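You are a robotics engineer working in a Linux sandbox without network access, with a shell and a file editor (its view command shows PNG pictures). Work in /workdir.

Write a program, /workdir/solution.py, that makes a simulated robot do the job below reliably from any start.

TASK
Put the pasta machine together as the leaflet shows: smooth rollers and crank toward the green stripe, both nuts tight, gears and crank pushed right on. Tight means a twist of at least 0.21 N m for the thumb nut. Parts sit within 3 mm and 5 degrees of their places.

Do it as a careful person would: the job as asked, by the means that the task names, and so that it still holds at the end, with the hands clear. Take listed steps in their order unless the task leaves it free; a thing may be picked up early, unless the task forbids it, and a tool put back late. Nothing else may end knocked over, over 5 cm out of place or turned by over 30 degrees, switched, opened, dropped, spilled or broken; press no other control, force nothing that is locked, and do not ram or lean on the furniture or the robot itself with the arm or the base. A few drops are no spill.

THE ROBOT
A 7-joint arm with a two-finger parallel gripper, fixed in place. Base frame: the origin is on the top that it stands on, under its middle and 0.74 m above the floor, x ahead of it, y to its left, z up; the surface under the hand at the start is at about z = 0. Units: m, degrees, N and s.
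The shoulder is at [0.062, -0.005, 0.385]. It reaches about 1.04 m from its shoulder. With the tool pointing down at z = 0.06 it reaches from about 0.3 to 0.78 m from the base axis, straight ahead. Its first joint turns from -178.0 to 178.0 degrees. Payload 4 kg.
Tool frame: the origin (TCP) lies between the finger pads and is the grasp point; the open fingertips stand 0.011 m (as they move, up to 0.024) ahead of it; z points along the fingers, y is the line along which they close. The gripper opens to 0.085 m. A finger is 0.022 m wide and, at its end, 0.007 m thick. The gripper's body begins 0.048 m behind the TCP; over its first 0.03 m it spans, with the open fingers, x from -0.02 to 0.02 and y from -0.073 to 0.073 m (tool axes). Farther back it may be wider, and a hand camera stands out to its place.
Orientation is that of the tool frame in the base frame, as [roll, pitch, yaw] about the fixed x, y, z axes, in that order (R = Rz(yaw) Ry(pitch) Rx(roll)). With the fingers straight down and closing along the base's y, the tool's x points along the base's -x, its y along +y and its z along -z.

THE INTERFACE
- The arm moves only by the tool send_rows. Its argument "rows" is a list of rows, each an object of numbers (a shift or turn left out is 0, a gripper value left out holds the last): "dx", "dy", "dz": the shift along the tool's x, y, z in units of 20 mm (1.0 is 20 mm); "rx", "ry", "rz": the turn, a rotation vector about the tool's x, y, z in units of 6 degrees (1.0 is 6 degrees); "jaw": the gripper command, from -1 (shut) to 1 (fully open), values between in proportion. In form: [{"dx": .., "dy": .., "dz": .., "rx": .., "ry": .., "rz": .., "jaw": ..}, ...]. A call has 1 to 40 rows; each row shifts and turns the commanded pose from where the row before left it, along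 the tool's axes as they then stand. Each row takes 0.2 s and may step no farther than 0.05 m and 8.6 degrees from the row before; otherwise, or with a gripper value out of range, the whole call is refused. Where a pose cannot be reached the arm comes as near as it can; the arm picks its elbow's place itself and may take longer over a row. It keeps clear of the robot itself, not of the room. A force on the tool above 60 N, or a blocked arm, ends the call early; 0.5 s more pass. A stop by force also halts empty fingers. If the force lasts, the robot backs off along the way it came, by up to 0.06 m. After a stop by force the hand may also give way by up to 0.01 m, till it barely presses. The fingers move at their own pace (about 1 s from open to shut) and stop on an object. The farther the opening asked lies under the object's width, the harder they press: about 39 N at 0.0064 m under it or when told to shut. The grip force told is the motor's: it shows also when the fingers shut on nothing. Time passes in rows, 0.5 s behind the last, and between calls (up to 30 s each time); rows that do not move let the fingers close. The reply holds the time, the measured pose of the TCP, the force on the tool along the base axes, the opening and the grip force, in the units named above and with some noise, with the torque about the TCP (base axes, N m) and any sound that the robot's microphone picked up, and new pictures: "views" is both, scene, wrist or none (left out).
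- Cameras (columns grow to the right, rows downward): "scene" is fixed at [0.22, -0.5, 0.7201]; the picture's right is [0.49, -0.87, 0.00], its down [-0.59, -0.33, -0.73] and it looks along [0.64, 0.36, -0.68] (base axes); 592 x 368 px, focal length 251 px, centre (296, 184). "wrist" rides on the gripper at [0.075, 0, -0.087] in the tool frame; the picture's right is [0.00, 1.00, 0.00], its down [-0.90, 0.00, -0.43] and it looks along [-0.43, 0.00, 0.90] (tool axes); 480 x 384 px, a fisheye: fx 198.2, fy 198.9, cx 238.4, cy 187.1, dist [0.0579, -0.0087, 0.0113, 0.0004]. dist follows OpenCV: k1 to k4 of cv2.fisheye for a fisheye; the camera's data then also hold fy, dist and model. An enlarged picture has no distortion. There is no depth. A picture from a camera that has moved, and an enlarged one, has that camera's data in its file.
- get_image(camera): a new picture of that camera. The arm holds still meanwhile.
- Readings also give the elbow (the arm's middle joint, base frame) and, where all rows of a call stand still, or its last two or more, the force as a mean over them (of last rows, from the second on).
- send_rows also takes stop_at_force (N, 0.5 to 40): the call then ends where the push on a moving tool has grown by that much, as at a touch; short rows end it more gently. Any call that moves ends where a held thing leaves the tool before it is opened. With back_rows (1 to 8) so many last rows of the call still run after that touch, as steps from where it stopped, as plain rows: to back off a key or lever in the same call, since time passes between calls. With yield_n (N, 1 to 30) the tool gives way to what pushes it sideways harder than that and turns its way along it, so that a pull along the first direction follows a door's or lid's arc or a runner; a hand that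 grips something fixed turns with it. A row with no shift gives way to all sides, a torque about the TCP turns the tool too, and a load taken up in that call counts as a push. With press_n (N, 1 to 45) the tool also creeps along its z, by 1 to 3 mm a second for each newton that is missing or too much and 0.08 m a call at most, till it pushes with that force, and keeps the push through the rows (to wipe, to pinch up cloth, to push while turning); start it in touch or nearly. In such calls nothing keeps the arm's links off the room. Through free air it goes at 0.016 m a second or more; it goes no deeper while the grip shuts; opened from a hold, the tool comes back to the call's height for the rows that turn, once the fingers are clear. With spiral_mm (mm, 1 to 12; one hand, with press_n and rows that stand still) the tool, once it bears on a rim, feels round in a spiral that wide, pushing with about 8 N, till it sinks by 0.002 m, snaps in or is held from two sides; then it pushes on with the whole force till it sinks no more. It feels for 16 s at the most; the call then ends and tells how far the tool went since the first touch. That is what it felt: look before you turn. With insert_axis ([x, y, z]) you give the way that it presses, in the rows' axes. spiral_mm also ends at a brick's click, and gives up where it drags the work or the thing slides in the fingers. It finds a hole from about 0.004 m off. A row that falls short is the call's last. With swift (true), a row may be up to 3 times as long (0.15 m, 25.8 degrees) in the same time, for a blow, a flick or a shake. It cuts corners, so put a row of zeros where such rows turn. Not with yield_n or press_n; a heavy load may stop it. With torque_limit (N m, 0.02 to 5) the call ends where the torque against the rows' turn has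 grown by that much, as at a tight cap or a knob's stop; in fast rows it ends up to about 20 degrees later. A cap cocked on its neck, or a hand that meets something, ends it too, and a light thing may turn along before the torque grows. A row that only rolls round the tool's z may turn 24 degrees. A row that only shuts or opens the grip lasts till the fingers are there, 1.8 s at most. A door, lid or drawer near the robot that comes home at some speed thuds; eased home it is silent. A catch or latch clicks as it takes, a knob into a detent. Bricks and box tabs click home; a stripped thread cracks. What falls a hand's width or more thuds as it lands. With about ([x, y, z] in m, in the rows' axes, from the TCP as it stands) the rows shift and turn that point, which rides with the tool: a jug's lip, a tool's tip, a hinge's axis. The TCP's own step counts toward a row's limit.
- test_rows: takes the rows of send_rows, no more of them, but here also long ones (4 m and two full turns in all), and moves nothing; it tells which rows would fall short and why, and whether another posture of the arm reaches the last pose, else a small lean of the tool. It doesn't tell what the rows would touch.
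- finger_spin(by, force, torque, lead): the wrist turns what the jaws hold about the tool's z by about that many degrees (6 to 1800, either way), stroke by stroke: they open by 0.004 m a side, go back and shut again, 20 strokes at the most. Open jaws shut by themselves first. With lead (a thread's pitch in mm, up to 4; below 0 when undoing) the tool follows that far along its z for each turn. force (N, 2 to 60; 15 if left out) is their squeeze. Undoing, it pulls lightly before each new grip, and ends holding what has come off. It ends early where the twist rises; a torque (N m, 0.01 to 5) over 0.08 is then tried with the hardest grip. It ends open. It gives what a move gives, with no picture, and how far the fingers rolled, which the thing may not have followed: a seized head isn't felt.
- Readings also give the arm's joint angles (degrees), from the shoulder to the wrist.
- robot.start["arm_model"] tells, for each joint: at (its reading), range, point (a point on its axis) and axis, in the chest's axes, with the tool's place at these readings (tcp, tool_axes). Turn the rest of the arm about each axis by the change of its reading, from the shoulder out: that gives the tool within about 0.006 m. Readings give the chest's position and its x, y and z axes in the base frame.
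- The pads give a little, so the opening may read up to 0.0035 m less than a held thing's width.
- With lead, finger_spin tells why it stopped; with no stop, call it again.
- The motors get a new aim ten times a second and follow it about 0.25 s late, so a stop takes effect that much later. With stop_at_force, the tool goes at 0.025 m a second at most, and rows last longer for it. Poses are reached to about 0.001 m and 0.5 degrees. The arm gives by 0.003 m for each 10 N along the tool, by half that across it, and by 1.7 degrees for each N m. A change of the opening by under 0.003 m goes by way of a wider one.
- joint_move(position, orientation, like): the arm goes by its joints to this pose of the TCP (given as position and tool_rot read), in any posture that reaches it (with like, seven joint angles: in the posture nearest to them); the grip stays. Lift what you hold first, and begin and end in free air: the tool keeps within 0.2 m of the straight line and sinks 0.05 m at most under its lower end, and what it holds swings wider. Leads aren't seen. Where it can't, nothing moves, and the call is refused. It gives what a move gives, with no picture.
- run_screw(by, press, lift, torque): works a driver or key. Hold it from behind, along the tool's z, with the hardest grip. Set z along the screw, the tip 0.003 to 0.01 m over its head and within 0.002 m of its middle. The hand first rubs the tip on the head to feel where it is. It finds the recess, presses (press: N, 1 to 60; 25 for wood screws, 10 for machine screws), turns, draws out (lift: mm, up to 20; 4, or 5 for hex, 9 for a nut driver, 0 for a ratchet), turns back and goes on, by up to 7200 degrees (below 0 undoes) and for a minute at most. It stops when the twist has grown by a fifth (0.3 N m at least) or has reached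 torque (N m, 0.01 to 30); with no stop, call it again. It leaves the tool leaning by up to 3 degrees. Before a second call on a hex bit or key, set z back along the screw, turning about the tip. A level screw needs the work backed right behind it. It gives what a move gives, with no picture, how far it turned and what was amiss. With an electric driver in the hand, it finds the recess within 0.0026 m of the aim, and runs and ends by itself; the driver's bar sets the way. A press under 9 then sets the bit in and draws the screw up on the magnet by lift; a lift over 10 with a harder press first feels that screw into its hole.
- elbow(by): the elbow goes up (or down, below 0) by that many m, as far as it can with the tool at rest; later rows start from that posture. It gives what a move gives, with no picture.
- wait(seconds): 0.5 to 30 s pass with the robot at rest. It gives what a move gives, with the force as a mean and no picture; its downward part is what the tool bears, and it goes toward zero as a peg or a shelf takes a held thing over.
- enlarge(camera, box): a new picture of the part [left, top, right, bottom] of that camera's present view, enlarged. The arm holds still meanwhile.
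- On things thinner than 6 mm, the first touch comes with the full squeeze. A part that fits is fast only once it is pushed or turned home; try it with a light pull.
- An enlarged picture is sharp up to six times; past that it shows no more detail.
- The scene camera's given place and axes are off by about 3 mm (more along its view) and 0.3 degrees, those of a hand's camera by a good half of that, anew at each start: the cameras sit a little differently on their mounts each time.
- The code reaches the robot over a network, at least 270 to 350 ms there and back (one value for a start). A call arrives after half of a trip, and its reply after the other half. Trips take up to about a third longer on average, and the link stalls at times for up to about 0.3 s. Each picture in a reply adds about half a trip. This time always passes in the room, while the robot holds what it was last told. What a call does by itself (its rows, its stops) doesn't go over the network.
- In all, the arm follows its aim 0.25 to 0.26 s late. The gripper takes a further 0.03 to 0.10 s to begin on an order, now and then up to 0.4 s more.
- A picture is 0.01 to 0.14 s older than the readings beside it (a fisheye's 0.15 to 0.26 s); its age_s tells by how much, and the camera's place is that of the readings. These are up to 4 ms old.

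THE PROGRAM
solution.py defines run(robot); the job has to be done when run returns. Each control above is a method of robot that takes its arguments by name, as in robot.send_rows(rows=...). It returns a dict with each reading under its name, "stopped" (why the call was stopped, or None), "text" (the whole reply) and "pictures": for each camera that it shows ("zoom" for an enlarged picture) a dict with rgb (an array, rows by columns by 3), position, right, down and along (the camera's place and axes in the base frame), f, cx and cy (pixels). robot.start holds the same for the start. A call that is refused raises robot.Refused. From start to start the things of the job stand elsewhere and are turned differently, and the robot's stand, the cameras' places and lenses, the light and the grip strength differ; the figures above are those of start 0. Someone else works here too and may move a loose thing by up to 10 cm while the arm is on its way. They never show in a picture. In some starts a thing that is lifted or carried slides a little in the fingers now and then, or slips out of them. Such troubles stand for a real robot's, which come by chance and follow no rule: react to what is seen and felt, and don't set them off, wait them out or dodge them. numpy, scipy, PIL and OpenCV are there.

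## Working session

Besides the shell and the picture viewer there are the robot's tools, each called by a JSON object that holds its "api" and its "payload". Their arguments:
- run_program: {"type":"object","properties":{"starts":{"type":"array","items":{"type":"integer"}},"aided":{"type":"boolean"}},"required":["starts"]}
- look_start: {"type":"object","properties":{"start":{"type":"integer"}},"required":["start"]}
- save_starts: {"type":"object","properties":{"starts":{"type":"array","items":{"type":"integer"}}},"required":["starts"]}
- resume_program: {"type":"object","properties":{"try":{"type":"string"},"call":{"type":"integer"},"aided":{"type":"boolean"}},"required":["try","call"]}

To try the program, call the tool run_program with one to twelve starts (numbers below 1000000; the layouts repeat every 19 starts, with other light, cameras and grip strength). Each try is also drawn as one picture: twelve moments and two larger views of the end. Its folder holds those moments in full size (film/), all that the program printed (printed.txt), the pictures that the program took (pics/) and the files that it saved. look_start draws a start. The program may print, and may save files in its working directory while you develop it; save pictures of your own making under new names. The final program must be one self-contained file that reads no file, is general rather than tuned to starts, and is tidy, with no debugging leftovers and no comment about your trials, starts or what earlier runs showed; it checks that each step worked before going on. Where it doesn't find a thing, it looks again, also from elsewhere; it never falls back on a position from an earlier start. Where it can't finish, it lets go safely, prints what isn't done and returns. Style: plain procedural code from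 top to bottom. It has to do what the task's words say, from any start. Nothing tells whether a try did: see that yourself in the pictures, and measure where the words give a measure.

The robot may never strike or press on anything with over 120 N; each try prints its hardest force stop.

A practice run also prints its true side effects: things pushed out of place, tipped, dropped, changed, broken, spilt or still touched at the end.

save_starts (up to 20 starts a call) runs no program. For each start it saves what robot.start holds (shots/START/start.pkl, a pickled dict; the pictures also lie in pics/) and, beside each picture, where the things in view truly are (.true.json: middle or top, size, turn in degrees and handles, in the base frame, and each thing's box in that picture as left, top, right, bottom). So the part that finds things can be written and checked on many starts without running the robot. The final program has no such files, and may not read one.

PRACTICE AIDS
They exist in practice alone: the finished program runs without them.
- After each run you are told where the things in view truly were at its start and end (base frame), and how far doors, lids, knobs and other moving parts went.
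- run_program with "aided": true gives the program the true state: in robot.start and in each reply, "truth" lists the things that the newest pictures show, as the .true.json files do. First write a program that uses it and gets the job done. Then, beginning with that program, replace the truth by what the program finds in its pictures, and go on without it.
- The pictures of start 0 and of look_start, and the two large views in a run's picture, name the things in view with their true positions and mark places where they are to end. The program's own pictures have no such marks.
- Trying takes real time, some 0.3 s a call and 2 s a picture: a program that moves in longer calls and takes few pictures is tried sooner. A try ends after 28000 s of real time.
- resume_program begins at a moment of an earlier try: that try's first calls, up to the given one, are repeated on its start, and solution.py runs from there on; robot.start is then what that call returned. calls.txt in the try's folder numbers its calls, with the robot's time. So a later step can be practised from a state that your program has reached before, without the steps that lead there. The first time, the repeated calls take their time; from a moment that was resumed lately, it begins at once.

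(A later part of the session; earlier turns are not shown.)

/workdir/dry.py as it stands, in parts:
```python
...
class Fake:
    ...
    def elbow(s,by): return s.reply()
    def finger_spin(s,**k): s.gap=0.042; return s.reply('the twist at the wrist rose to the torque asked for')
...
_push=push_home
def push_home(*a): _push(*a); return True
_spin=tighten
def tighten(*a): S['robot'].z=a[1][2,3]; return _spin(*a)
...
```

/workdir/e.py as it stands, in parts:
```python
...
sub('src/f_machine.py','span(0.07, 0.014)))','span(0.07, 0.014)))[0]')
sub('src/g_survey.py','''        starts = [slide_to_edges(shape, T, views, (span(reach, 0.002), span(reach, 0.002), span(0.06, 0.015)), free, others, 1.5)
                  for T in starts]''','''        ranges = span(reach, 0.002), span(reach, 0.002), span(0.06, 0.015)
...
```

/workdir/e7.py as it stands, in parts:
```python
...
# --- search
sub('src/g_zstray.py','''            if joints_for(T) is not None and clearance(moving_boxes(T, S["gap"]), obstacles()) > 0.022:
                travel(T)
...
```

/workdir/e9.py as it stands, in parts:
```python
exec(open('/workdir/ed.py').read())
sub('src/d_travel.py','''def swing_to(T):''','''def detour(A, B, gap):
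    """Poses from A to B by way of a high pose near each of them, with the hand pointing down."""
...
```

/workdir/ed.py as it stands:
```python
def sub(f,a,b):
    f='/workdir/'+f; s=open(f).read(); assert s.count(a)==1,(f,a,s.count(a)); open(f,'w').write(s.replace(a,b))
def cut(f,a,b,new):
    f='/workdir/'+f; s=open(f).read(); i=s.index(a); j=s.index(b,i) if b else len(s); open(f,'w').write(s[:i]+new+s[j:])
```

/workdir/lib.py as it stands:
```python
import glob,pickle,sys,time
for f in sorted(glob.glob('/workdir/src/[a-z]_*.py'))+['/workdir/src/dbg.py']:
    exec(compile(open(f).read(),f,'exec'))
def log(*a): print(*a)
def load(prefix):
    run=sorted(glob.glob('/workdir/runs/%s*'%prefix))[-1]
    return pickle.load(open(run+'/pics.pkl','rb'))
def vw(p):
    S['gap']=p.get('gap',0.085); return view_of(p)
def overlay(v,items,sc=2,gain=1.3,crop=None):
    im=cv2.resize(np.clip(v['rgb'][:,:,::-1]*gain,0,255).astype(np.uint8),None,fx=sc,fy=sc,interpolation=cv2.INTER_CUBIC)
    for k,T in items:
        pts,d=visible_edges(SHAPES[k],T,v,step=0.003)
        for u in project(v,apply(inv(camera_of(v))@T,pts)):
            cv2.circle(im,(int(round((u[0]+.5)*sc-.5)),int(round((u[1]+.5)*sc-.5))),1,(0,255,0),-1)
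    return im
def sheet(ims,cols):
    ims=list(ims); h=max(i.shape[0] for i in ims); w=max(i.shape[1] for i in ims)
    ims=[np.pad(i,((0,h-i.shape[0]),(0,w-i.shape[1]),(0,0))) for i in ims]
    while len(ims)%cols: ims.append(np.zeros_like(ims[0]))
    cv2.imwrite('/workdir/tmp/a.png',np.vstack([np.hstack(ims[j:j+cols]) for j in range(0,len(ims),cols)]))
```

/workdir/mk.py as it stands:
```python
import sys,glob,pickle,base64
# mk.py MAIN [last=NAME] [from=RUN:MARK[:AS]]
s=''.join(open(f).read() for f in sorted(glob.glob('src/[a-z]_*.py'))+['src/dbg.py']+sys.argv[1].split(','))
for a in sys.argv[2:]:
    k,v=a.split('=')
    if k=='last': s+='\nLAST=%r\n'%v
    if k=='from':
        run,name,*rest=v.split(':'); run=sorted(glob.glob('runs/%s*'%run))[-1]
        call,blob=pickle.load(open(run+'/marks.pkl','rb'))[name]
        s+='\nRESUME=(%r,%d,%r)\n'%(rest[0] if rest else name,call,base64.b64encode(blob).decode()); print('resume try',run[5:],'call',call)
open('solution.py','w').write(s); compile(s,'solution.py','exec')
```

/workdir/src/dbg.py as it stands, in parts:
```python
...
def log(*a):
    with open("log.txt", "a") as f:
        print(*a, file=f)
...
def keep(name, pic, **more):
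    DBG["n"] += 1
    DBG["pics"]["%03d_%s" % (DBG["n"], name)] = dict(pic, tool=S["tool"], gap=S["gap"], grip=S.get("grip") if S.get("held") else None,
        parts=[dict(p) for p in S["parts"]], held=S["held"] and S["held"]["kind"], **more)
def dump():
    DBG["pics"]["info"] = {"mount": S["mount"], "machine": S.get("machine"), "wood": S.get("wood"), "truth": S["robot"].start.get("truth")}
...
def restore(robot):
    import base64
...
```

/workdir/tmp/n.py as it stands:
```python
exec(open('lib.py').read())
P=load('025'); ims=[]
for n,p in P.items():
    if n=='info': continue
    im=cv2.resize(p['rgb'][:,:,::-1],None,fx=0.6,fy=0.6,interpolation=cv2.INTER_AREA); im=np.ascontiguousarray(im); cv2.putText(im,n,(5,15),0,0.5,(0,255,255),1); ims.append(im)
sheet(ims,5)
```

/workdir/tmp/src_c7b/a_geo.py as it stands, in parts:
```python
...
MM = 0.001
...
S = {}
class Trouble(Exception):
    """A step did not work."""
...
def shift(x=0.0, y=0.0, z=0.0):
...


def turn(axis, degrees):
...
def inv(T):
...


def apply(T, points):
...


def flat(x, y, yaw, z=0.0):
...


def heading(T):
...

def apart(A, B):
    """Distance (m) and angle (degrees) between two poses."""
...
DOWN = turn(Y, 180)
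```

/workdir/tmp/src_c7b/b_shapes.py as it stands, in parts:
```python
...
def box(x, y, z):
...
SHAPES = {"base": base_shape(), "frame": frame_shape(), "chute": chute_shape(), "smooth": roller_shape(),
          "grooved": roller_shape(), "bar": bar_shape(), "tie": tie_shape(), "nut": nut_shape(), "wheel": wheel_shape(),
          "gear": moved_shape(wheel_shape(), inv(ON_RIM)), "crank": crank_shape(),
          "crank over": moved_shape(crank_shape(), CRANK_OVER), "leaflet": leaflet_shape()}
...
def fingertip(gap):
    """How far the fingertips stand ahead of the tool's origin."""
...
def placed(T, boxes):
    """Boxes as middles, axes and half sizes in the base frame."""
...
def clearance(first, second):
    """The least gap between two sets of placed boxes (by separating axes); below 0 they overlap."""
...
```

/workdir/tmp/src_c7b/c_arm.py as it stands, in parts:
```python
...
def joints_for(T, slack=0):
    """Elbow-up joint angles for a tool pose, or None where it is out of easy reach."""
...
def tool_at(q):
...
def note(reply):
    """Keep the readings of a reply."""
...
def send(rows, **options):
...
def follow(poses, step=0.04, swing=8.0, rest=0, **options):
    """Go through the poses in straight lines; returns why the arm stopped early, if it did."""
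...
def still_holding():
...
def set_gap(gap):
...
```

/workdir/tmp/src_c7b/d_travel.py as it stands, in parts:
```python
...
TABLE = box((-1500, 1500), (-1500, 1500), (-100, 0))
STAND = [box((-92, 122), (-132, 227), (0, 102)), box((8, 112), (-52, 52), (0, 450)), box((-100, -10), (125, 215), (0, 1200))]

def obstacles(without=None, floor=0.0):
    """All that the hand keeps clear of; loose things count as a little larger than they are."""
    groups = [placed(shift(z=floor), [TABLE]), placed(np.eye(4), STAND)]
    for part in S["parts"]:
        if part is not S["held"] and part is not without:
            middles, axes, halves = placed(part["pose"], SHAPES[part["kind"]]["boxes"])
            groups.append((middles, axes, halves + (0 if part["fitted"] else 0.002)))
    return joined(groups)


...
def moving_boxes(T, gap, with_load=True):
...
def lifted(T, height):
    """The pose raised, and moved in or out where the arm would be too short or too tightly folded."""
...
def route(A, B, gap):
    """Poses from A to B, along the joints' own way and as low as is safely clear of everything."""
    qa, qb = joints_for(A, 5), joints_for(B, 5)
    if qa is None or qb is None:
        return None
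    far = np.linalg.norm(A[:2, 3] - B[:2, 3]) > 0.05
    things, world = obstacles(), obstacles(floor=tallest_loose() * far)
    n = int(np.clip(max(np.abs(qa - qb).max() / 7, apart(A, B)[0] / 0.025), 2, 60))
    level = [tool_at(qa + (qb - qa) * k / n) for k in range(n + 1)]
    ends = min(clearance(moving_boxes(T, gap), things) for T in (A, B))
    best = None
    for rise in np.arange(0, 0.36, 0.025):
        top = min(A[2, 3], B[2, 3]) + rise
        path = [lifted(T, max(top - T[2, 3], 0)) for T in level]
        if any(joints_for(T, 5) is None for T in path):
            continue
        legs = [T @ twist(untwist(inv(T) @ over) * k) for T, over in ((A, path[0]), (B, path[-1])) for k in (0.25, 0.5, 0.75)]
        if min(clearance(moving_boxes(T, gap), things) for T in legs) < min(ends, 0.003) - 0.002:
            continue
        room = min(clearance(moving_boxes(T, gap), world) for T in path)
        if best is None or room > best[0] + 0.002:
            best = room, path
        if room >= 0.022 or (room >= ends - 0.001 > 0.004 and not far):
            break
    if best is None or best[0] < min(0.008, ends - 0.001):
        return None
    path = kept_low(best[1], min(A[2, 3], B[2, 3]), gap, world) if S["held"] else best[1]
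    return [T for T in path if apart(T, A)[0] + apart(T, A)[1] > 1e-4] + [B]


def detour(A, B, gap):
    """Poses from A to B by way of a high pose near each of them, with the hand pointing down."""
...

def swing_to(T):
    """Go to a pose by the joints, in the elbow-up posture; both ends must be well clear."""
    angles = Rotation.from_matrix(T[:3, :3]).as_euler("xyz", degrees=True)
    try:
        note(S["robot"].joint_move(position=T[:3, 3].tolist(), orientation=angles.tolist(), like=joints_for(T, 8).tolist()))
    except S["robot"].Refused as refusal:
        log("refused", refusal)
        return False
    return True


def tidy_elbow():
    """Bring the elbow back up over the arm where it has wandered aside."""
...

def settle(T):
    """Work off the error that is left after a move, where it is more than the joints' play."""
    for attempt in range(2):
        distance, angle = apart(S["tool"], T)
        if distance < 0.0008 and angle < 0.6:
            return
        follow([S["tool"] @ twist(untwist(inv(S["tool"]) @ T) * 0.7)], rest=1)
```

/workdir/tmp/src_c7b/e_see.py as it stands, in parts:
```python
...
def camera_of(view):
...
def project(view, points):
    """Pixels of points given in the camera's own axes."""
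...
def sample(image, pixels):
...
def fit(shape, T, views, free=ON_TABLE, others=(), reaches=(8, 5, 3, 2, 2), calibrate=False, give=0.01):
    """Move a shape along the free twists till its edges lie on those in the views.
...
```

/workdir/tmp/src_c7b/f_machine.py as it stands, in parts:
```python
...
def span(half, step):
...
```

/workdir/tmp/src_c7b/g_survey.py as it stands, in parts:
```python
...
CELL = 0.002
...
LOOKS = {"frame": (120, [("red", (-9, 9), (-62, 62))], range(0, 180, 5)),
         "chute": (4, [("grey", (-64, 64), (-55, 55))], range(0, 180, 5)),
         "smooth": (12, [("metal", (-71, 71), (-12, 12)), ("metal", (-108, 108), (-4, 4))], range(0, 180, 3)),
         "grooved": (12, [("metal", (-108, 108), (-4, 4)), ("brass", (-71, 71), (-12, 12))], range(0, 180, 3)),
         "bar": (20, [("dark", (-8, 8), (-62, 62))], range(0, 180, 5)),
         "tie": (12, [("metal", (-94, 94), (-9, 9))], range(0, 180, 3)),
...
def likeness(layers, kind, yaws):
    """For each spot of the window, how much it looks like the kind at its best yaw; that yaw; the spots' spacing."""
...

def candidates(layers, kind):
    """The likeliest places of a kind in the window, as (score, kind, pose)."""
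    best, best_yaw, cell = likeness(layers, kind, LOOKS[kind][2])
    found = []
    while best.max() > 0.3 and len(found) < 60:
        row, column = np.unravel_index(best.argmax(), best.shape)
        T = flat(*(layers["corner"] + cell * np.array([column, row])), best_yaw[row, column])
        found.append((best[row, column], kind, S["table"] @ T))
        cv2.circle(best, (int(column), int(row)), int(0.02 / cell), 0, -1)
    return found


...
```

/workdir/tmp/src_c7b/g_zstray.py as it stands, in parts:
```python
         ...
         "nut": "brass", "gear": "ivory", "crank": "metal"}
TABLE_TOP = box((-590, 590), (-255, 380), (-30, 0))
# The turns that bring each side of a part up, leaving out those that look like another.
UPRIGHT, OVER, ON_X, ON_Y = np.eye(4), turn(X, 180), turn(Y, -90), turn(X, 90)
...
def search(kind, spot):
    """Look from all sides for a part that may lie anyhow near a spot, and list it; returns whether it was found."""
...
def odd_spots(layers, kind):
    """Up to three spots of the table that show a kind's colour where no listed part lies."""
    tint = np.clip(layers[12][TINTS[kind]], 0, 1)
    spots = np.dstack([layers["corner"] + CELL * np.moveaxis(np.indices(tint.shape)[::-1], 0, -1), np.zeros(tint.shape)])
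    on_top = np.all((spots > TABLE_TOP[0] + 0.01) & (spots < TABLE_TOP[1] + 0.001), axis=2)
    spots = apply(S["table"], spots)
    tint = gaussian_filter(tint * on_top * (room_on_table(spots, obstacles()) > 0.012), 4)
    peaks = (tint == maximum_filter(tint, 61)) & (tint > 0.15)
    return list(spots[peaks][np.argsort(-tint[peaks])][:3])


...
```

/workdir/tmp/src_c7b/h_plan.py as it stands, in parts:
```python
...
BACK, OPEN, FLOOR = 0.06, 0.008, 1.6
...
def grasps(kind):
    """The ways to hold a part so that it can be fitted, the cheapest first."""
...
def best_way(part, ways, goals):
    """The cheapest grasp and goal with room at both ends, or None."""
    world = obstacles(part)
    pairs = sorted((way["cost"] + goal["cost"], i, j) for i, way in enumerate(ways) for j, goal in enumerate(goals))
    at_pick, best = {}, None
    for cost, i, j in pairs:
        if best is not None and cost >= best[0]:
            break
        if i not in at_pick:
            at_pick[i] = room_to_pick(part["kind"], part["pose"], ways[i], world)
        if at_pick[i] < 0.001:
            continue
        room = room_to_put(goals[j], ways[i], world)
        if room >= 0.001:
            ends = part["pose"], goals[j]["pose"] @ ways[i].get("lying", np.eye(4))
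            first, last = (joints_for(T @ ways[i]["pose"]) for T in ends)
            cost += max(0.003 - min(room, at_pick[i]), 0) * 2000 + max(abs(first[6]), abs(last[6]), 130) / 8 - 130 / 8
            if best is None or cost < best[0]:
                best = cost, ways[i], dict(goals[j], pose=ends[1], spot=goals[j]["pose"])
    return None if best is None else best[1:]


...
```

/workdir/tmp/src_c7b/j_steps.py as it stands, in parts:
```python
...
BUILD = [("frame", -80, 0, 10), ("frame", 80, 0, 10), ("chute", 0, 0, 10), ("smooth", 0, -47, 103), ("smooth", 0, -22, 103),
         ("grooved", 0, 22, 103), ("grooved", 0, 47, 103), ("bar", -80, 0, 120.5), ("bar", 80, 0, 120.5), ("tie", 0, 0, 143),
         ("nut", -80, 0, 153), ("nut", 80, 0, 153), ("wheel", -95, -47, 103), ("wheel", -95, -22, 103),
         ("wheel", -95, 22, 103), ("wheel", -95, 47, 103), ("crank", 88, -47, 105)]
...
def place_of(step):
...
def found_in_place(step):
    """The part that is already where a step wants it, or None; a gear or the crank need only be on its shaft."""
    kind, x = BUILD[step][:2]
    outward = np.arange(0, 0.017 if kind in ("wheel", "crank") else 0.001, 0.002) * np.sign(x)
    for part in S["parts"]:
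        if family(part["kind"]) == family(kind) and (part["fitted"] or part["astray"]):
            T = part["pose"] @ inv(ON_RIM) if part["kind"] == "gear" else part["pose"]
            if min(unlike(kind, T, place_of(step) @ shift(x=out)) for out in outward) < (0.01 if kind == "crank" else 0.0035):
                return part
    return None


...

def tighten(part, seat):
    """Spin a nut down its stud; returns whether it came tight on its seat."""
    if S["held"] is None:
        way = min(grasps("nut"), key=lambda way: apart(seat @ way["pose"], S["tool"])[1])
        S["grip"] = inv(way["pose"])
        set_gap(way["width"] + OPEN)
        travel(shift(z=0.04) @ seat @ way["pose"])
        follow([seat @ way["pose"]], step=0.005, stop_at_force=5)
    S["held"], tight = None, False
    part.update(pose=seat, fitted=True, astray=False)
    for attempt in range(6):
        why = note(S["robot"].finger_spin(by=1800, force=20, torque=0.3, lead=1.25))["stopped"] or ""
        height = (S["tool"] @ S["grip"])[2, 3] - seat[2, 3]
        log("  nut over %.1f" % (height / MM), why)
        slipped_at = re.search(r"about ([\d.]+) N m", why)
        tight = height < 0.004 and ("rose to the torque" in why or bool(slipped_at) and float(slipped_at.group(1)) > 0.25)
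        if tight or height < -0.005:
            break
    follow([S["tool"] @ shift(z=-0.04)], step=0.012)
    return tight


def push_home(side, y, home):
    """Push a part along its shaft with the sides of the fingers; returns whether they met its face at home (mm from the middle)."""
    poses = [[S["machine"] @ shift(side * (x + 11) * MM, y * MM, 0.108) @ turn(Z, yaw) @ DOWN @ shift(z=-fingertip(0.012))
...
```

View /workdir/tmp/a.png

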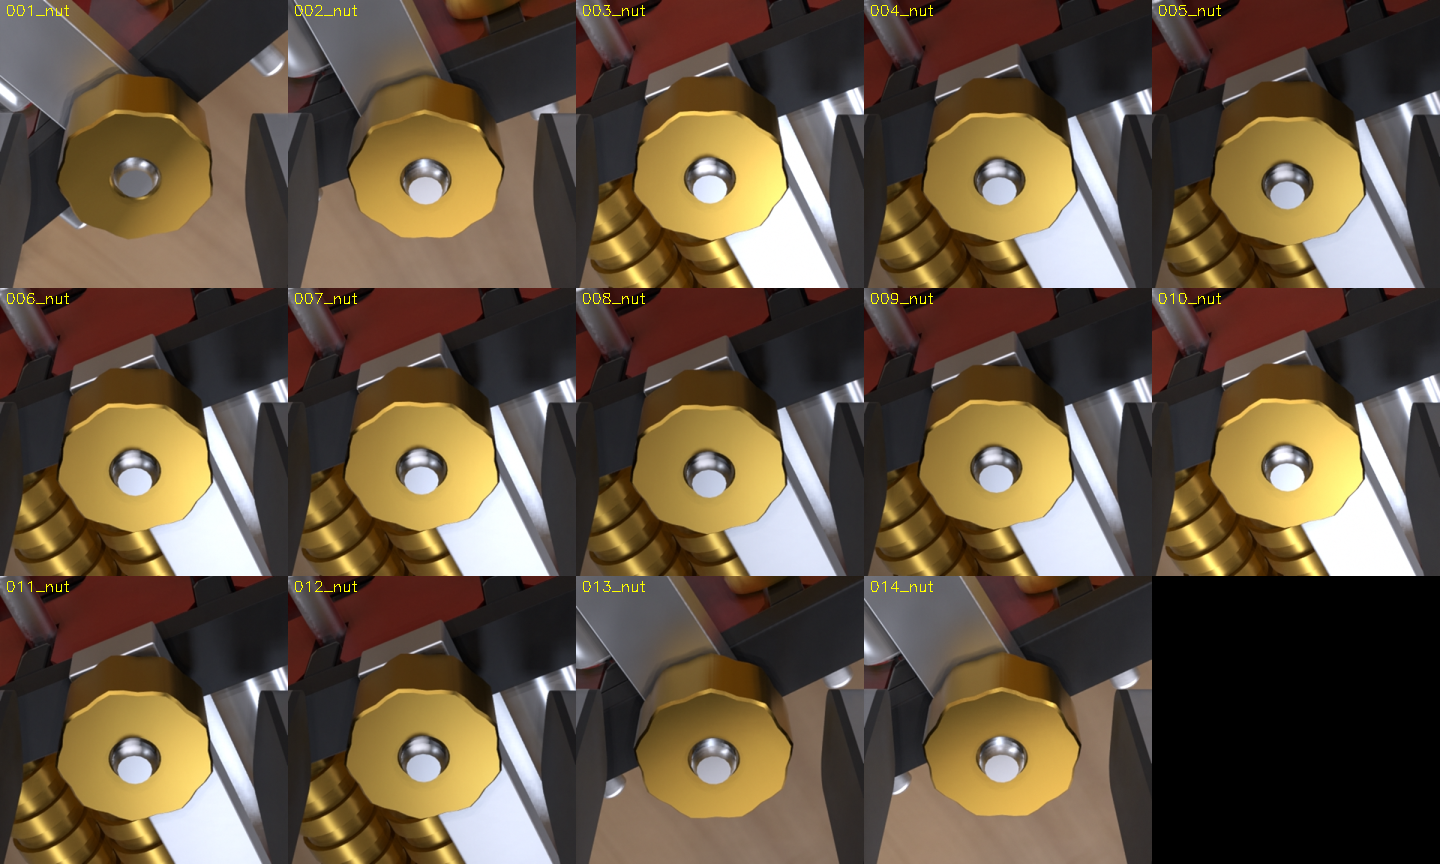

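```bash
cd /workdir; cat > x5.py <<'EOF'
def run(robot):
    S.update(parts=[], held=None, mount=np.zeros(6))
    restore(robot); note(robot.start)
    R = S["robot"]
    seat = place_of(11)
    def nut():
        r = R.enlarge(camera="wrist", box=[200, 180, 280, 244]); keep("nut", r["pictures"]["zoom"])
    def over(yaw, z=0.0273):
        return seat @ shift(z=z) @ turn(Z, yaw) @ DOWN
    def to(yaw):
        set_gap(0.045)
        follow([over(yaw, 0.045), over(yaw)], swing=8, rest=1); settle(over(yaw))
    try:
        r = note(R.finger_spin(by=1800, force=20, torque=0.25, lead=1.25))
        y0 = heading(inv(seat) @ S["tool"] @ inv(DOWN)); y = y0 + (30 - S["joints"][6])
        mid = y0 + (y - y0) / 2
        set_gap(0.045); follow([over(mid), over(y)], swing=8); tidy_elbow()
        for limit, step, n, press in ((0.25, 3, 12, 30), (0.3, 3, 12, 40), (0.35, 3, 12, 45)):
            to(y); nut()
            log("try", limit, step, press)
            follow([over(y, 0.05)]); set_gap(0.012)
            follow([over(y, 0.014 + fingertip(0.012) - 0.003)], step=0.002, stop_at_force=4)
            send([{"dz": 0.0}] * 10, press_n=press)
            for k in range(3):
                try:
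                    send([{"rz": step / 6}] * (n // 3), press_n=press, torque_limit=limit)
                except R.Refused as e:
                    log("refused", e); send([{"rz": step / 6}] * (n // 3), torque_limit=limit)
            follow([S["tool"] @ shift(z=-0.03)], step=0.005)
        to(y); nut()
        for k in range(3):
            to(y + 12 * k)
            set_gap(0)
            log("small steps")
            for i in range(10):
                send([{"rz": 0.25}])
        to(y); nut()
    finally:
        dump()
EOF
python3 mk.py x5.py from=023_start30:nut2
```

```text
resume try 023_start30 call 388
```

{"api": "resume_program", "payload": {"try": "023_start30", "call": 406, "aided": true}}

```text
start 30: the program ran to its end; ended at 1485 s after 90 calls; force stops 0; side effects: none; picture: runs/026_start30/film.png
truly, at the start (base frame, m): side frame middle [0.408, -0.075, 0.062], turned 46.0 degrees; bearing bar middle [0.388, 0.139, 0.011], turned -2.0 degrees; side frame middle [0.668, 0.203, 0.062], turned 48.0 degrees; bearing bar middle [0.696, 0.313, 0.011], turned -133.0 degrees; pasta chute middle [0.241, -0.088, 0.031], turned 61.0 degrees; smooth roller middle [0.496, -0.234, 0.012], turned -54.0 degrees; roller gear middle [0.618, -0.113, 0.007], turned -79.0 degrees; smooth roller middle [0.436, -0.199, 0.012], turned -44.0 degrees; roller gear middle [0.544, -0.086, 0.007], turned 7.0 degrees; grooved roller middle [0.875, 0.162, 0.012], turned -55.0 degrees; roller gear middle [0.763, 0.076, 0.007], turned 35.0 degrees; grooved roller middle [0.822, 0.196, 0.012], turned -45.0 degrees; roller gear middle [0.691, -0.038, 0.007], turned 13.0 degrees; tie bar middle [0.641, 0.014, 0.005], turned 38.0 degrees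; roller crank middle [0.737, 0.392, 0.01], turned 16.0 degrees; thumb nut middle [0.459, -0.039, 0.007], turned 50.0 degrees
truly, at the end (base frame, m): side frame middle [0.484, 0.038, 0.072], turned 45.0 degrees; bearing bar middle [0.485, 0.038, 0.132], turned -135.0 degrees; side frame middle [0.599, 0.152, 0.072], turned 45.0 degrees; bearing bar middle [0.598, 0.152, 0.132], turned -135.0 degrees; pasta chute middle [0.542, 0.095, 0.041], turned 45.0 degrees; smooth roller middle [0.555, 0.079, 0.115], turned -45.0 degrees; roller gear middle [0.618, -0.113, 0.007], turned -79.0 degrees; smooth roller middle [0.575, 0.062, 0.115], turned 135.0 degrees; roller gear middle [0.544, -0.086, 0.007], turned 7.0 degrees; grooved roller middle [0.509, 0.129, 0.115], turned 135.0 degrees; roller gear middle [0.763, 0.076, 0.007], turned 35.0 degrees; grooved roller middle [0.526, 0.111, 0.115], turned -45.0 degrees; roller gear middle [0.691, -0.038, 0.007], turned 13.0 degrees; tie bar middle [0.541, 0.094, 0.148], turned 45.0 degrees; roller crank middle [0.737, 0.392, 0.01], turned 16.0 degrees; thumb nut middle [0.484, 0.039, 0.16], turned -45.0 degrees
```

```bash
cd /workdir; cut -c1-260 runs/026_start30/log.txt | grep -v "g45\.\|g44\." | sed 's/ q [-0-9 ]*/ /'; sed -i 's/025/026/' tmp/n.py; python3 tmp/n.py
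```

```text
    #388 t1297 (81.1 0.9 182.2 | -0.2 -0.9 -44.6) F [-0.4  0.6 -0.2] M [-0.01  0.01  0.  ] g41.5/0 fingers rolled: 900.0 strokes: 6
    #389 t1358 (80.5 1.2 181.5 | -0.6 0.5 45.7) F [-0.2 -0.5  0.8] M [-0.04  0.02 -0.01] g42.0/0 fingers rolled: 489.0 strokes: 6 stopped: the twist at the wrist rose to the torque asked for
try 0.25 3 30
    #397 t1370 (79.6 0.2 203.1 | 0.0 -0.3 166.1) F [-0.1 -0.5  0.3] M [-0.02  0.01  0.05] g11.8/0 
    #398 t1373 (80.3 -1.0 191.3 | 0.0 -0.1 166.4) F [-1.3  0.9  0.6] M [ 0.01 -0.01  0.02] g11.8/0 stopped in row 8: FORCE
    #399 t1376 (80.4 -1.2 191.2 | -0.1 0.2 166.5) F [-9.1  5.5 30.7] M [ 0.3   0.32 -0.04] g12.7/1 
    #400 t1377 (80.8 -1.9 191.1 | -0.1 -0.2 162.4) F [-1.1  0.5  2.4] M [-0.03  0.04  0.02] g12.0/0 stopped in row 3: the torque grew by the amount asked
    #401 t1379 (82.3 -2.5 191.2 | 0.0 0.0 151.6) F [-0.5 -0.6  1.1] M [ 0.   -0.04 -0.01] g12.0/0 stopped in row 4: the torque grew by the amount asked
    #402 t1381 (83.1 -4.4 191.4 | 0.1 0.5 139.8) F [-8.1  3.2 29.7] M [0.23 0.4  0.16] g12.8/2 
    #403 t1383 (82.8 -2.7 203.9 | 0.1 0.2 139.3) F [0.8 0.3 0.6] M [-0.01 -0.01  0.02] g11.9/0 
try 0.3 3 40
    #410 t1392 (80.5 -0.3 203.3 | -0.1 0.1 166.4) F [-0.4 -0.1 -0.8] M [-0.01  0.04 -0.02] g12.1/0 
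    #411 t1395 (80.3 0.7 191.0 | -0.1 0.0 166.4) F [-0.6  0.1  0.9] M [0.01 0.01 0.01] g12.1/0 stopped in row 8: FORCE
    #412 t1399 (80.8 0.6 190.6 | -0.1 0.3 166.6) F [-10.8   5.5  39.7] M [ 0.42  0.43 -0.06] g14.4/0 
    #413 t1400 (80.4 0.7 191.0 | 0.0 0.1 166.7) F [-1.5  1.6  3.9] M [0.08 0.03 0.01] g12.0/0 stopped in row 1: the held thing left the tool
    #414 t1401 (81.2 -0.9 191.1 | 0.3 0.3 155.0) F [-13.    5.8  38.6] M [0.19 0.56 0.27] g13.3/2 
    #415 t1403 (82.2 -2.6 191.2 | 0.4 0.6 142.8) F [-10.6   2.5  40.1] M [0.16 0.56 0.31] g13.8/5 
    #416 t1405 (81.2 -0.6 191.4 | 0.4 0.4 143.0) F [-1.9  1.5  3. ] M [0.06 0.05 0.  ] g11.5/0 stopped in row 2: the held thing left the tool
try 0.35 3 45
    #421 t1411 (80.1 0.0 202.7 | -0.0 0.0 166.5) F [-0.3 -0.3 -0.5] M [-0.01  0.01  0.04] g11.9/0 
    #422 t1414 (79.9 0.2 191.1 | -0.0 -0.1 166.5) F [-1.   0.3  1.4] M [-0.05  0.01  0.  ] g11.9/0 stopped in row 8: FORCE
    #423 t1417 (79.7 -0.3 191.0 | -0.1 0.3 166.4) F [-15.7   7.9  44.6] M [0.33 0.45 0.14] g13.1/3 
    #424 t1418 (80.2 -0.2 191.1 | 0.0 -0.1 159.8) F [-2.3  1.1  3.6] M [0.02 0.08 0.  ] g12.1/0 stopped in row 4: the held thing left the tool
    #425 t1420 (81.8 -1.6 191.0 | 0.3 0.3 148.4) F [-11.1   4.7  39.1] M [0.23 0.51 0.25] g13.2/2 
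    #426 t1422 (83.1 -4.1 191.1 | 0.2 0.5 136.3) F [-11.4   3.   45.2] M [0.11 0.71 0.2 ] g13.8/3 
    #427 t1423 (82.8 -2.9 191.5 | 0.2 0.3 136.3) F [-1.3  1.2  3.3] M [0.06 0.05 0.02] g12.2/0 stopped in row 3: the held thing left the tool
    #435 t1434 (79.8 0.8 179.7 | -0.3 0.3 166.5) F [0.7 3.  1. ] M [ 0.12 -0.06 -0.02] g27.7/22 
small steps
    #436 t1435 (79.7 0.9 179.8 | -0.1 0.0 164.9) F [ 1.1  2.5 -0.5] M [ 0.   -0.04 -0.03] g27.7/22 
    #437 t1436 (79.6 0.9 179.8 | -0.3 -0.1 163.4) F [0.8 2.7 0.3] M [0.03 0.   0.06] g27.7/22 
    #438 t1437 (79.6 0.9 179.8 | 0.0 0.0 162.0) F [0.2 2.6 0.5] M [0.03 0.04 0.05] g27.7/22 
    #439 t1438 (79.6 1.0 179.8 | -0.2 -0.1 160.6) F [-0.1  3.4  0.6] M [-0.01  0.04  0.06] g27.2/22 
    #440 t1439 (79.9 0.9 179.8 | -0.3 -0.2 159.2) F [-0.3  4.1  0.4] M [0.02 0.05 0.12] g27.6/21 
    #441 t1440 (79.9 0.9 179.8 | 0.1 -0.1 158.0) F [-0.   3.3  0.2] M [ 0.09 -0.06  0.09] g27.6/22 
    #442 t1441 (79.9 0.9 179.8 | -0.1 -0.2 156.5) F [-0.9  2.8  0.5] M [0.03 0.04 0.21] g27.6/22 
    #443 t1442 (79.9 0.8 179.8 | -0.4 0.2 154.7) F [-0.4  3.9 -0.3] M [ 0.03 -0.03  0.2 ] g27.6/21 
    #444 t1443 (80.1 0.9 179.8 | 0.0 -0.1 153.4) F [0.1 3.3 0.3] M [ 0.14 -0.1   0.16] g27.7/22 
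    #445 t1444 (80.3 0.7 179.8 | -0.2 -0.3 151.8) F [1.1 2.9 0. ] M [ 0.04 -0.01  0.17] g27.7/22 
    #450 t1452 (80.8 0.7 179.8 | -0.1 -0.4 178.7) F [1.1 2.6 0.3] M [-0.01  0.02  0.01] g27.7/22 
small steps
    #451 t1453 (80.5 0.7 179.8 | -0.2 -0.4 177.6) F [ 0.1  3.2 -0.1] M [ 0.08 -0.01  0.21] g27.7/22 
    #452 t1454 (80.3 0.6 179.7 | -0.3 0.1 175.9) F [-0.5  2.   0.3] M [0.06 0.02 0.17] g28.0/22 
    #453 t1455 (80.1 0.7 179.6 | -0.2 0.0 174.3) F [-0.1  3.3  0.9] M [ 0.13 -0.02  0.14] g28.0/21 
    #454 t1456 (79.8 0.7 179.6 | -0.3 0.0 173.1) F [-0.4  3.5  0.4] M [ 0.01 -0.02  0.17] g28.0/22 
    #455 t1457 (79.5 0.8 179.7 | -0.3 -0.3 171.3) F [-1.2  3.5  0.3] M [-0.01  0.07  0.07] g28.0/22 
    #456 t1458 (79.8 0.7 179.7 | -0.4 -0.4 170.0) F [ 0.3  2.7 -0.2] M [ 0.04 -0.01  0.14] g28.0/22 
    #457 t1459 (79.8 0.8 179.8 | -0.2 -0.2 168.1) F [-1.6  4.2  0.2] M [0.14 0.01 0.1 ] g28.0/22 
    #458 t1460 (80.2 0.7 179.8 | -0.3 -0.5 166.8) F [ 0.3  3.5 -0.1] M [0.01 0.02 0.11] g28.0/22 
    #459 t1461 (80.0 0.7 179.9 | -0.2 -0.2 165.2) F [-0.3  1.8 -0.4] M [-0.01  0.02  0.06] g27.6/22 
    #460 t1462 (80.4 0.6 179.9 | -0.3 -0.3 163.7) F [-0.7  2.1  1.5] M [ 0.03 -0.01  0.02] g27.6/22 
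    #463 t1467 (80.8 0.7 179.8 | -0.1 0.1 -169.7) F [-0.7  0.8  0.5] M [-0.08 -0.01  0.09] g28.0/22 
small steps
    #464 t1468 (80.6 0.6 179.8 | -0.2 -0.0 -170.6) F [0.3 2.6 0.5] M [ 0.01 -0.02  0.08] g28.0/22 
    #465 t1469 (80.1 0.6 179.8 | 0.0 -0.1 -172.6) F [-0.4  3.   0.3] M [0.08 0.01 0.07] g27.5/22 
    #466 t1470 (80.4 0.6 179.8 | -0.1 -0.2 -173.9) F [-2.6  1.8  0.6] M [0.06 0.01 0.08] g27.5/22 
    #467 t1472 (80.6 0.6 179.9 | -0.1 -0.2 -175.3) F [ 0.2  0.8 -0.3] M [0.01 0.01 0.1 ] g27.5/21 
    #468 t1473 (80.4 0.5 179.8 | -0.2 -0.2 -176.7) F [-1.2  3.  -0.1] M [ 0.04 -0.01  0.17] g27.5/22 
    #469 t1474 (80.0 0.6 179.5 | 0.0 0.1 -178.5) F [ 0.6  2.6 -0.2] M [ 0.04 -0.06  0.14] g27.5/22 
    #470 t1475 (79.9 0.6 179.5 | -0.1 -0.0 -179.7) F [-1.4  3.3  0. ] M [0.08 0.05 0.15] g27.5/21 
    #471 t1476 (79.5 0.7 179.6 | -0.0 -0.1 178.7) F [-0.1  3.   0. ] M [ 0.11 -0.04  0.16] g27.5/22 
    #472 t1477 (79.5 0.7 179.5 | -0.1 -0.2 177.5) F [-1.8  4.3  0. ] M [ 0.07 -0.01  0.19] g27.5/21 
    #473 t1478 (79.7 0.7 179.5 | 0.0 0.2 175.8) F [-0.4  3.3  1.5] M [-0.01  0.04  0.15] g27.5/22 
```

View /workdir/tmp/a.png

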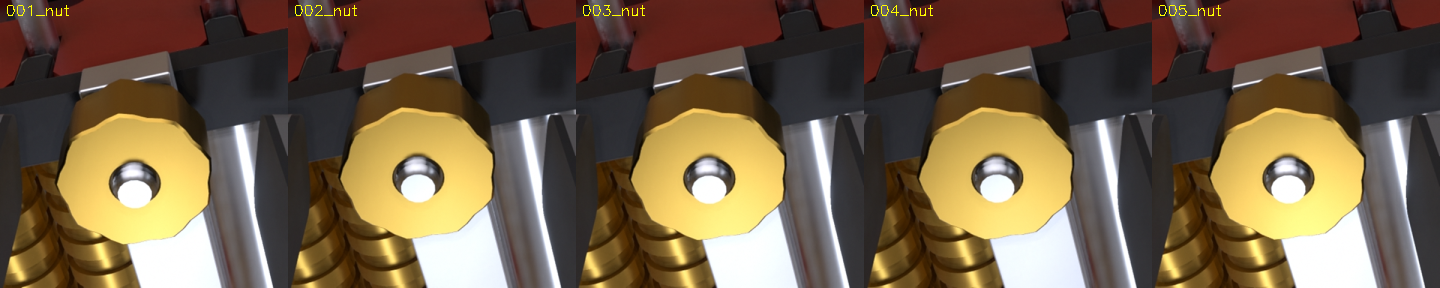

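```bash
cd /workdir; cat > tmp/n2.py <<'EOF'
exec(open('lib.py').read())
for run in ('024','025','026'):
  P=load(run); S['mount']=P['info']['mount']; S['machine']=P['info']['machine']; out=[]
  for n,p in P.items():
    if n=='info': continue
    v=vw(p); T=place_of(11)
    T,sh=fit(SHAPES['nut'],T,[v],np.eye(6)[:3],reaches=(20,12,8,5,4))
    ang=np.radians(np.arange(0,360,2)); rr=np.arange(0.012,0.0155,0.00002)
    pts=np.stack([np.cos(ang)[:,None]*rr,np.sin(ang)[:,None]*rr,np.full((len(ang),len(rr)),0.014)],-1)
    px=project(v,apply(inv(camera_of(v))@T,pts)); prof=sample(v['tones'],px)
    g=np.linalg.norm(prof[:,6:]-prof[:,:-6],axis=2); r=rr[3:-3][g.argmax(1)]
    A=np.stack([np.ones_like(ang)]+[f(k*ang) for k in (1,2,10) for f in (np.cos,np.sin)],1)
    w=np.ones(len(ang))
    for it in range(10):
        c=np.linalg.lstsq(A*w[:,None],r*w,rcond=None)[0]; w=1/np.sqrt(1+((r-A@c)/0.0001)**2)
    out.append('%.1f(%.2f)'%(np.degrees(np.arctan2(c[-1],c[-2]))/10,np.hypot(c[-1],c[-2])*1000))
  print(run,' '.join(out))
EOF
python3 tmp/n2.py
```

```text
024 -14.6(0.19) -5.7(0.12) -10.4(0.08) -8.7(0.07) 3.7(0.26) 4.2(0.22) -8.3(0.20) -13.4(0.51)
025 -15.8(0.18) -7.1(0.18) 9.9(0.06) 9.4(0.10) 6.8(0.08) 8.4(0.06) 7.2(0.09) 6.7(0.08) 4.2(0.04) 5.8(0.07) 2.9(0.07) 6.2(0.06) -9.8(0.14) -12.7(0.14)
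026 -15.5(0.09) -13.6(0.02) -14.2(0.06) -11.1(0.03) -16.9(0.07)
```

```bash
cd /workdir; cat > tmp/n2.py <<'EOF'
exec(open('lib.py').read())
ims=[]
for run,sel in (('025',(0,1,12,13)),('025',(2,4,7,11)),('026',(0,1,2,4))):
  P=load(run); S['mount']=P['info']['mount']; S['machine']=P['info']['machine']; names=[n for n in P if n!='info']
  for i in sel:
    p=P[names[i]]; v=vw(p); T=place_of(11)
    T,sh=fit(SHAPES['nut'],T,[v],np.eye(6)[:2],reaches=(20,12,8,5,4))
    x,y=np.meshgrid(span(0.017,0.0001),-span(0.017,0.0001))
    im=sample(v['rgb'],project(v,apply(inv(camera_of(v))@T,np.dstack([x,y,0*x+0.014]))))[:,:,::-1].copy()
    for a in range(0,360,36): cv2.line(im,(int(170+100*np.cos(np.radians(a))),int(170-100*np.sin(np.radians(a)))),(int(170+168*np.cos(np.radians(a))),int(170-168*np.sin(np.radians(a)))),(0,255,0),1)
    cv2.putText(im,run+' '+names[i],(5,15),0,0.5,(0,255,255),1); ims.append(im)
sheet(ims,4)
EOF
python3 tmp/n2.py
```

```text
(no output)
```

View /workdir/tmp/a.png

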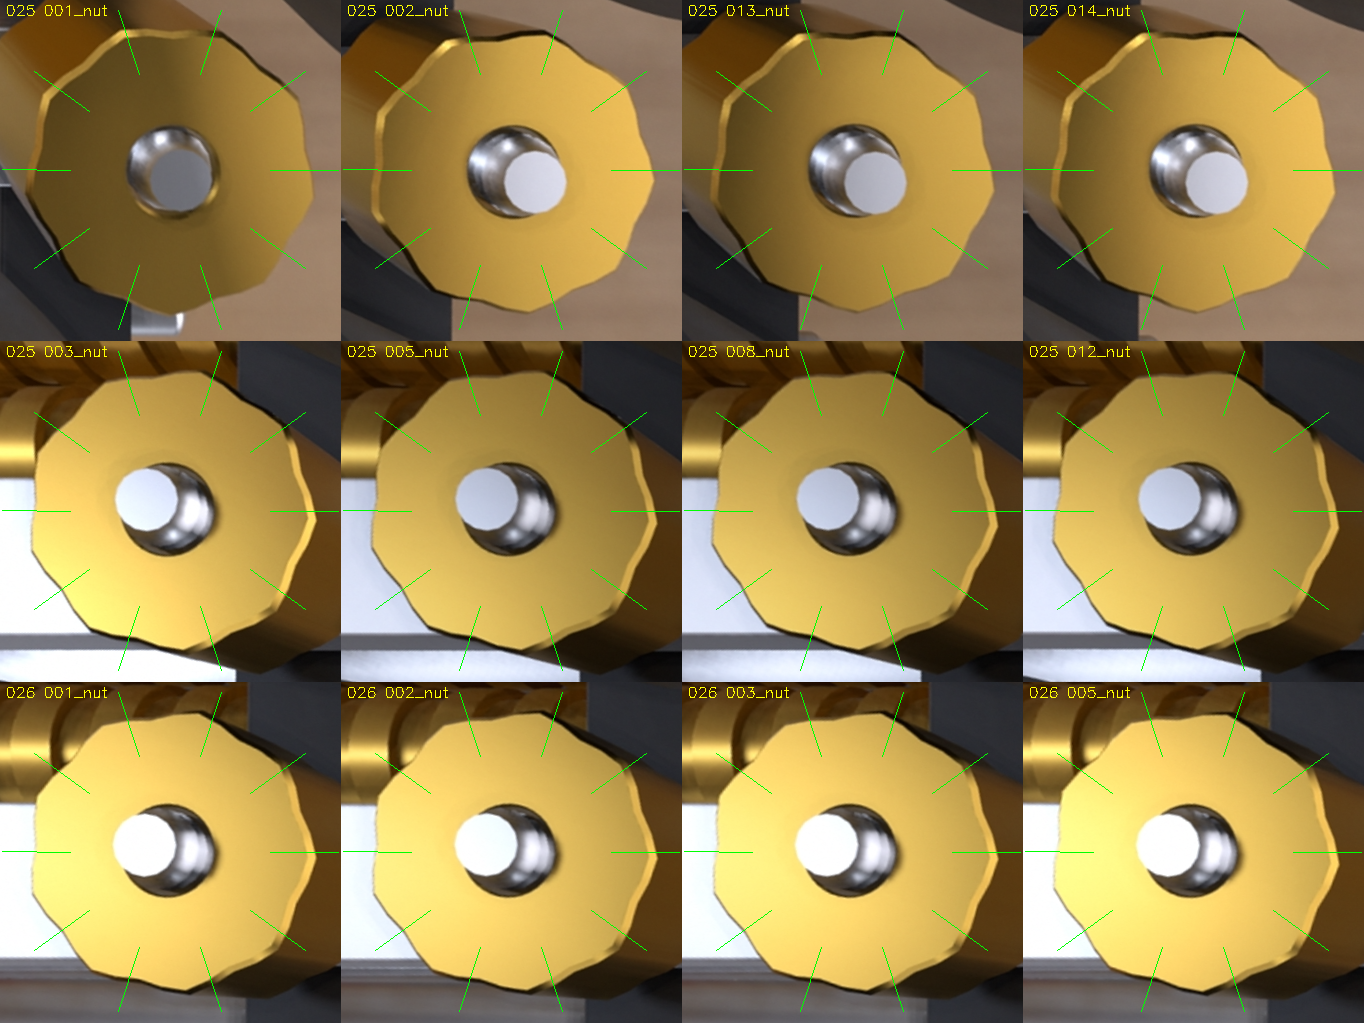

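```bash
cd /workdir; cat > tmp/e1.py <<'EOF'
exec(open('/workdir/ed.py').read())
# bounds
sub('d_travel','''

def obstacles(without=None, floor=0.0):
    """All that the hand keeps clear of; loose things count as a little larger than they are."""
    groups = [placed(shift(z=floor), [TABLE]), placed(np.eye(4), STAND)]
''','''# In the machine's axes: the table's top, and the room beside and behind it, which the hand stays out of.
TABLE_TOP = box((-590, 590), (-255, 380), (-30, 0))
BEYOND = [box((670 * side, 900 * side), (-700, 700), (0, 900)) for side in (-1, 1)] + [box((-700, 700), (480, 900), (0, 350))]


def obstacles(without=None, floor=0.0):
    """All that the hand keeps clear of; loose things count as a little larger than they are."""
    groups = [placed(shift(z=floor), [TABLE]), placed(np.eye(4), STAND)] + ([placed(S["table"], BEYOND)] if "table" in S else [])
''')
sub('g_zstray','TABLE_TOP = box((-590, 590), (-255, 380), (-30, 0))\n','')
sub('g_survey','''def candidates(layers, kind):
    """The likeliest places of a kind in the window, as (score, kind, pose)."""
    best, best_yaw, cell = likeness(layers, kind, LOOKS[kind][2])
''','''def on_table(layers, size, cell):
    """The spots of a window's cells, and which of them lie on the table's top."""
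    spots = np.dstack([layers["corner"] + cell * np.moveaxis(np.indices(size)[::-1], 0, -1), np.zeros(size)])
    return spots, np.all((spots > TABLE_TOP[0] + 0.01) & (spots < TABLE_TOP[1] - [0.01, 0.01, -0.01]), axis=2)


def candidates(layers, kind):
    """The likeliest places of a kind in the window, as (score, kind, pose)."""
    best, best_yaw, cell = likeness(layers, kind, LOOKS[kind][2])
    spots, on_top = on_table(layers, best.shape, cell)
    best *= on_top
''')
sub('g_survey','''        T = flat(*(layers["corner"] + cell * np.array([column, row])), best_yaw[row, column])
        found.append((best[row, column], kind, S["table"] @ T))
''','''        found.append((best[row, column], kind, S["table"] @ flat(*spots[row, column, :2], best_yaw[row, column])))
''')
sub('g_zstray','''    spots = np.dstack([layers["corner"] + CELL * np.moveaxis(np.indices(tint.shape)[::-1], 0, -1), np.zeros(tint.shape)])
    on_top = np.all((spots > TABLE_TOP[0] + 0.01) & (spots < TABLE_TOP[1] + 0.001), axis=2)
''','''    spots, on_top = on_table(layers, tint.shape, CELL)
''')
# travel
cut('d_travel','def swing_to(T):','def settle(T):','''def swing_to(T, like=None):
    """Go to a pose by the joints, in the elbow-up posture or one like that given; both ends must be well clear."""
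    angles = Rotation.from_matrix(T[:3, :3]).as_euler("xyz", degrees=True)
    like = joints_for(T, 8) if like is None else like
    try:
        note(S["robot"].joint_move(position=T[:3, 3].tolist(), orientation=angles.tolist(), like=like.tolist()))
    except S["robot"].Refused as refusal:
        log("refused", refusal)
        return False
    return True


def unflip_wrist():
    """Turn a wrist back that has flipped over: high up and nearly straight, so that the hand hardly swings."""
    high = lifted(S["tool"], max(0.41 - S["tool"][2, 3], 0))
    if min(clearance(moving_boxes(T, 0.085), obstacles()) for T in (high, (S["tool"] + high) / 2)) < 0.003 or follow([high]):
        return
    log("UNFLIP")
    j5, j7 = np.sign(S["joints"][[4, 6]] + 1e-6)
    azimuth = np.clip(np.degrees(np.arctan2(high[1, 3], high[0, 3])), -30, 30)
    straight = tool_at([azimuth, 10, 0, 100, -40 * j5, 14, -90 * j7])
    swing_to(straight, np.array([azimuth, 10, 0, 100, 140 * j5, -14, 90 * j7]))
    swing_to(straight)


def tidy_arm():
    """Bring the arm back to its elbow-up posture where it has wandered from that."""
    if S["joints"][5] < 0 or abs(S["joints"][4]) > 135:
        unflip_wrist()
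    q = joints_for(S["tool"], 45)
    if q is not None and np.abs(q - S["joints"]).max() > 25:
        note(S["robot"].elbow(by=0.3))


def travel(T):
    """Go to a pose over everything that is in the way."""
    for attempt in range(3):
        tidy_arm()
        start, gap = S["tool"], max(S["gap"], 0.012)
        path = route(start, T, gap) or detour(start, T, gap)
        if path is None:
            raise Trouble("no clear way for the hand")
        stopped = follow(path, step=0.035, swing=7.5, rest=1)
        if stopped:
            send([{"dz": 0.0}] * 3)
        elif np.linalg.norm(S["force"]) > 10:
            stopped = "it met something"
            follow(path[-2::-1] + [start], step=0.035, swing=7.5)
        still_holding()
        if stopped:
            raise Trouble("the hand was stopped on its way: " + stopped)
        distance, angle = apart(S["tool"], T)
        if distance < 0.004 and angle < 2:
            return
    raise Trouble("the hand did not get there")


''')
sub('d_travel','''    qa, qb = joints_for(A, 5), joints_for(B, 5)
''','''    qa, qb = joints_for(A, 5), joints_for(B, 5)
''')
# nut
cut('j_steps','def tighten(part, seat):','def push_home(','''def tighten(part, seat):
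    """Spin a nut down its stud, asking for a little less twist once the fingers only slip; returns whether it came tight."""
    if S["held"] is None:
        way = min(grasps("nut"), key=lambda way: apart(seat @ way["pose"], S["tool"])[1])
        S["grip"] = inv(way["pose"])
        set_gap(way["width"] + OPEN)
        travel(shift(z=0.04) @ seat @ way["pose"])
        follow([seat @ way["pose"]], step=0.005, stop_at_force=5)
    S["held"], tight = None, False
    part.update(pose=seat, fitted=True, astray=False)
    for torque in (0.3, 0.3, 0.3, 0.26, 0.24, 0.23, 0.22, 0.22):
        why = note(S["robot"].finger_spin(by=1800, force=20, torque=torque, lead=1.25))["stopped"] or ""
        height = (S["tool"] @ S["grip"])[2, 3] - seat[2, 3]
        log("  nut over %.1f" % (height / MM), torque, why)
        slipped_at = re.search(r"about ([\\d.]+) N m", why)
        tight = height < 0.0065 and ("rose to the torque" in why or bool(slipped_at) and float(slipped_at.group(1)) >= torque)
        if tight or height < -0.005 or "nothing" in why:
            break
    raised = S["tool"] @ shift(z=-0.04)
    follow([raised, raised @ turn(Z, np.clip(S["joints"][6] + 60, -90, 0))], step=0.012)
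    return tight


''')
sub('j_steps','''    """The part that is already where a step wants it, or None; a gear or the crank need only be on its shaft."""
    kind, x = BUILD[step][:2]
    outward = np.arange(0, 0.017 if kind in ("wheel", "crank") else 0.001, 0.002) * np.sign(x)
''','''    """The part that is already where a step wants it, or None; a nut, a gear or the crank need only be on its stud or shaft."""
    kind, x = BUILD[step][:2]
    outward = np.outer(np.arange(0, 0.017, 0.002), {"nut": 0.6 * Z, "wheel": -X, "crank": X}.get(kind, 0 * X))
''')
sub('j_steps','place_of(step) @ shift(x=out))','place_of(step) @ shift(*out))')
sub('h_plan','''            cost += max(0.003 - min(room, at_pick[i]), 0) * 2000 + max(abs(first[6]), abs(last[6]), 130) / 8 - 130 / 8
''','''            cost += max(0.003 - min(room, at_pick[i]), 0) * 2000
            cost += (max(abs(first[6]), abs(last[6]), 130) - 130) / 8 + 25 - min(first[5], last[5], 25)
''')
EOF
python3 tmp/e1.py; grep -n "tidy_elbow\|on_table" src/*.py dl.py dry.py | head -20; cat dl.py | head -70
```

```text
src/d_travel.py:111:def tidy_elbow():
src/d_travel.py:121:        tidy_elbow()
src/g_zstray.py:242:    tint = gaussian_filter(tint * on_top * (room_on_table(spots, obstacles()) > 0.012), 4)
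src/h_plan.py:253:def room_on_table(points, world):
src/h_plan.py:271:    room = room_on_table(apply(S["table"], np.dstack([x, y, 0 * x])), world).astype(np.float32)
src/i_hand.py:161:        if room_on_table(np.array(eaves), world).min() < 0.004 or not all(can_pick("chute", T, grips, world) for T in ends):
import sys
_a=sys.argv; sys.argv=['x',_a[1] if len(_a)>1 and _a[1].endswith('.py') else 'm1.py']
exec(open('dry.py').read().replace("if __name__=='__main__':\n  for i in eval","if 0:\n  for i in eval"))
sys.argv=_aTraceback (most recent call last):
  File "/workdir/tmp/e1.py", line 3, in <module>
    sub('d_travel','''
    ~~~^^^^^^^^^^^^^^^
    
    
    ...<10 lines>...
        groups = [placed(shift(z=floor), [TABLE]), placed(np.eye(4), STAND)] + ([placed(S["table"], BEYOND)] if "table" in S else [])
        ^^^^^^^^^^^^^^^^^^^^^^^^^^^^^^^^^^^^^^^^^^^^^^^^^^^^^^^^^^^^^^^^^^^^^^^^^^^^^^^^^^^^^^^^^^^^^^^^^^^^^^^^^^^^^^^^^^^^^^^^^^^^^
    ''')
    ^^^^
  File "<string>", line 2, in sub
FileNotFoundError: [Errno 2] No such file or directory: '/workdir/d_travel'
```

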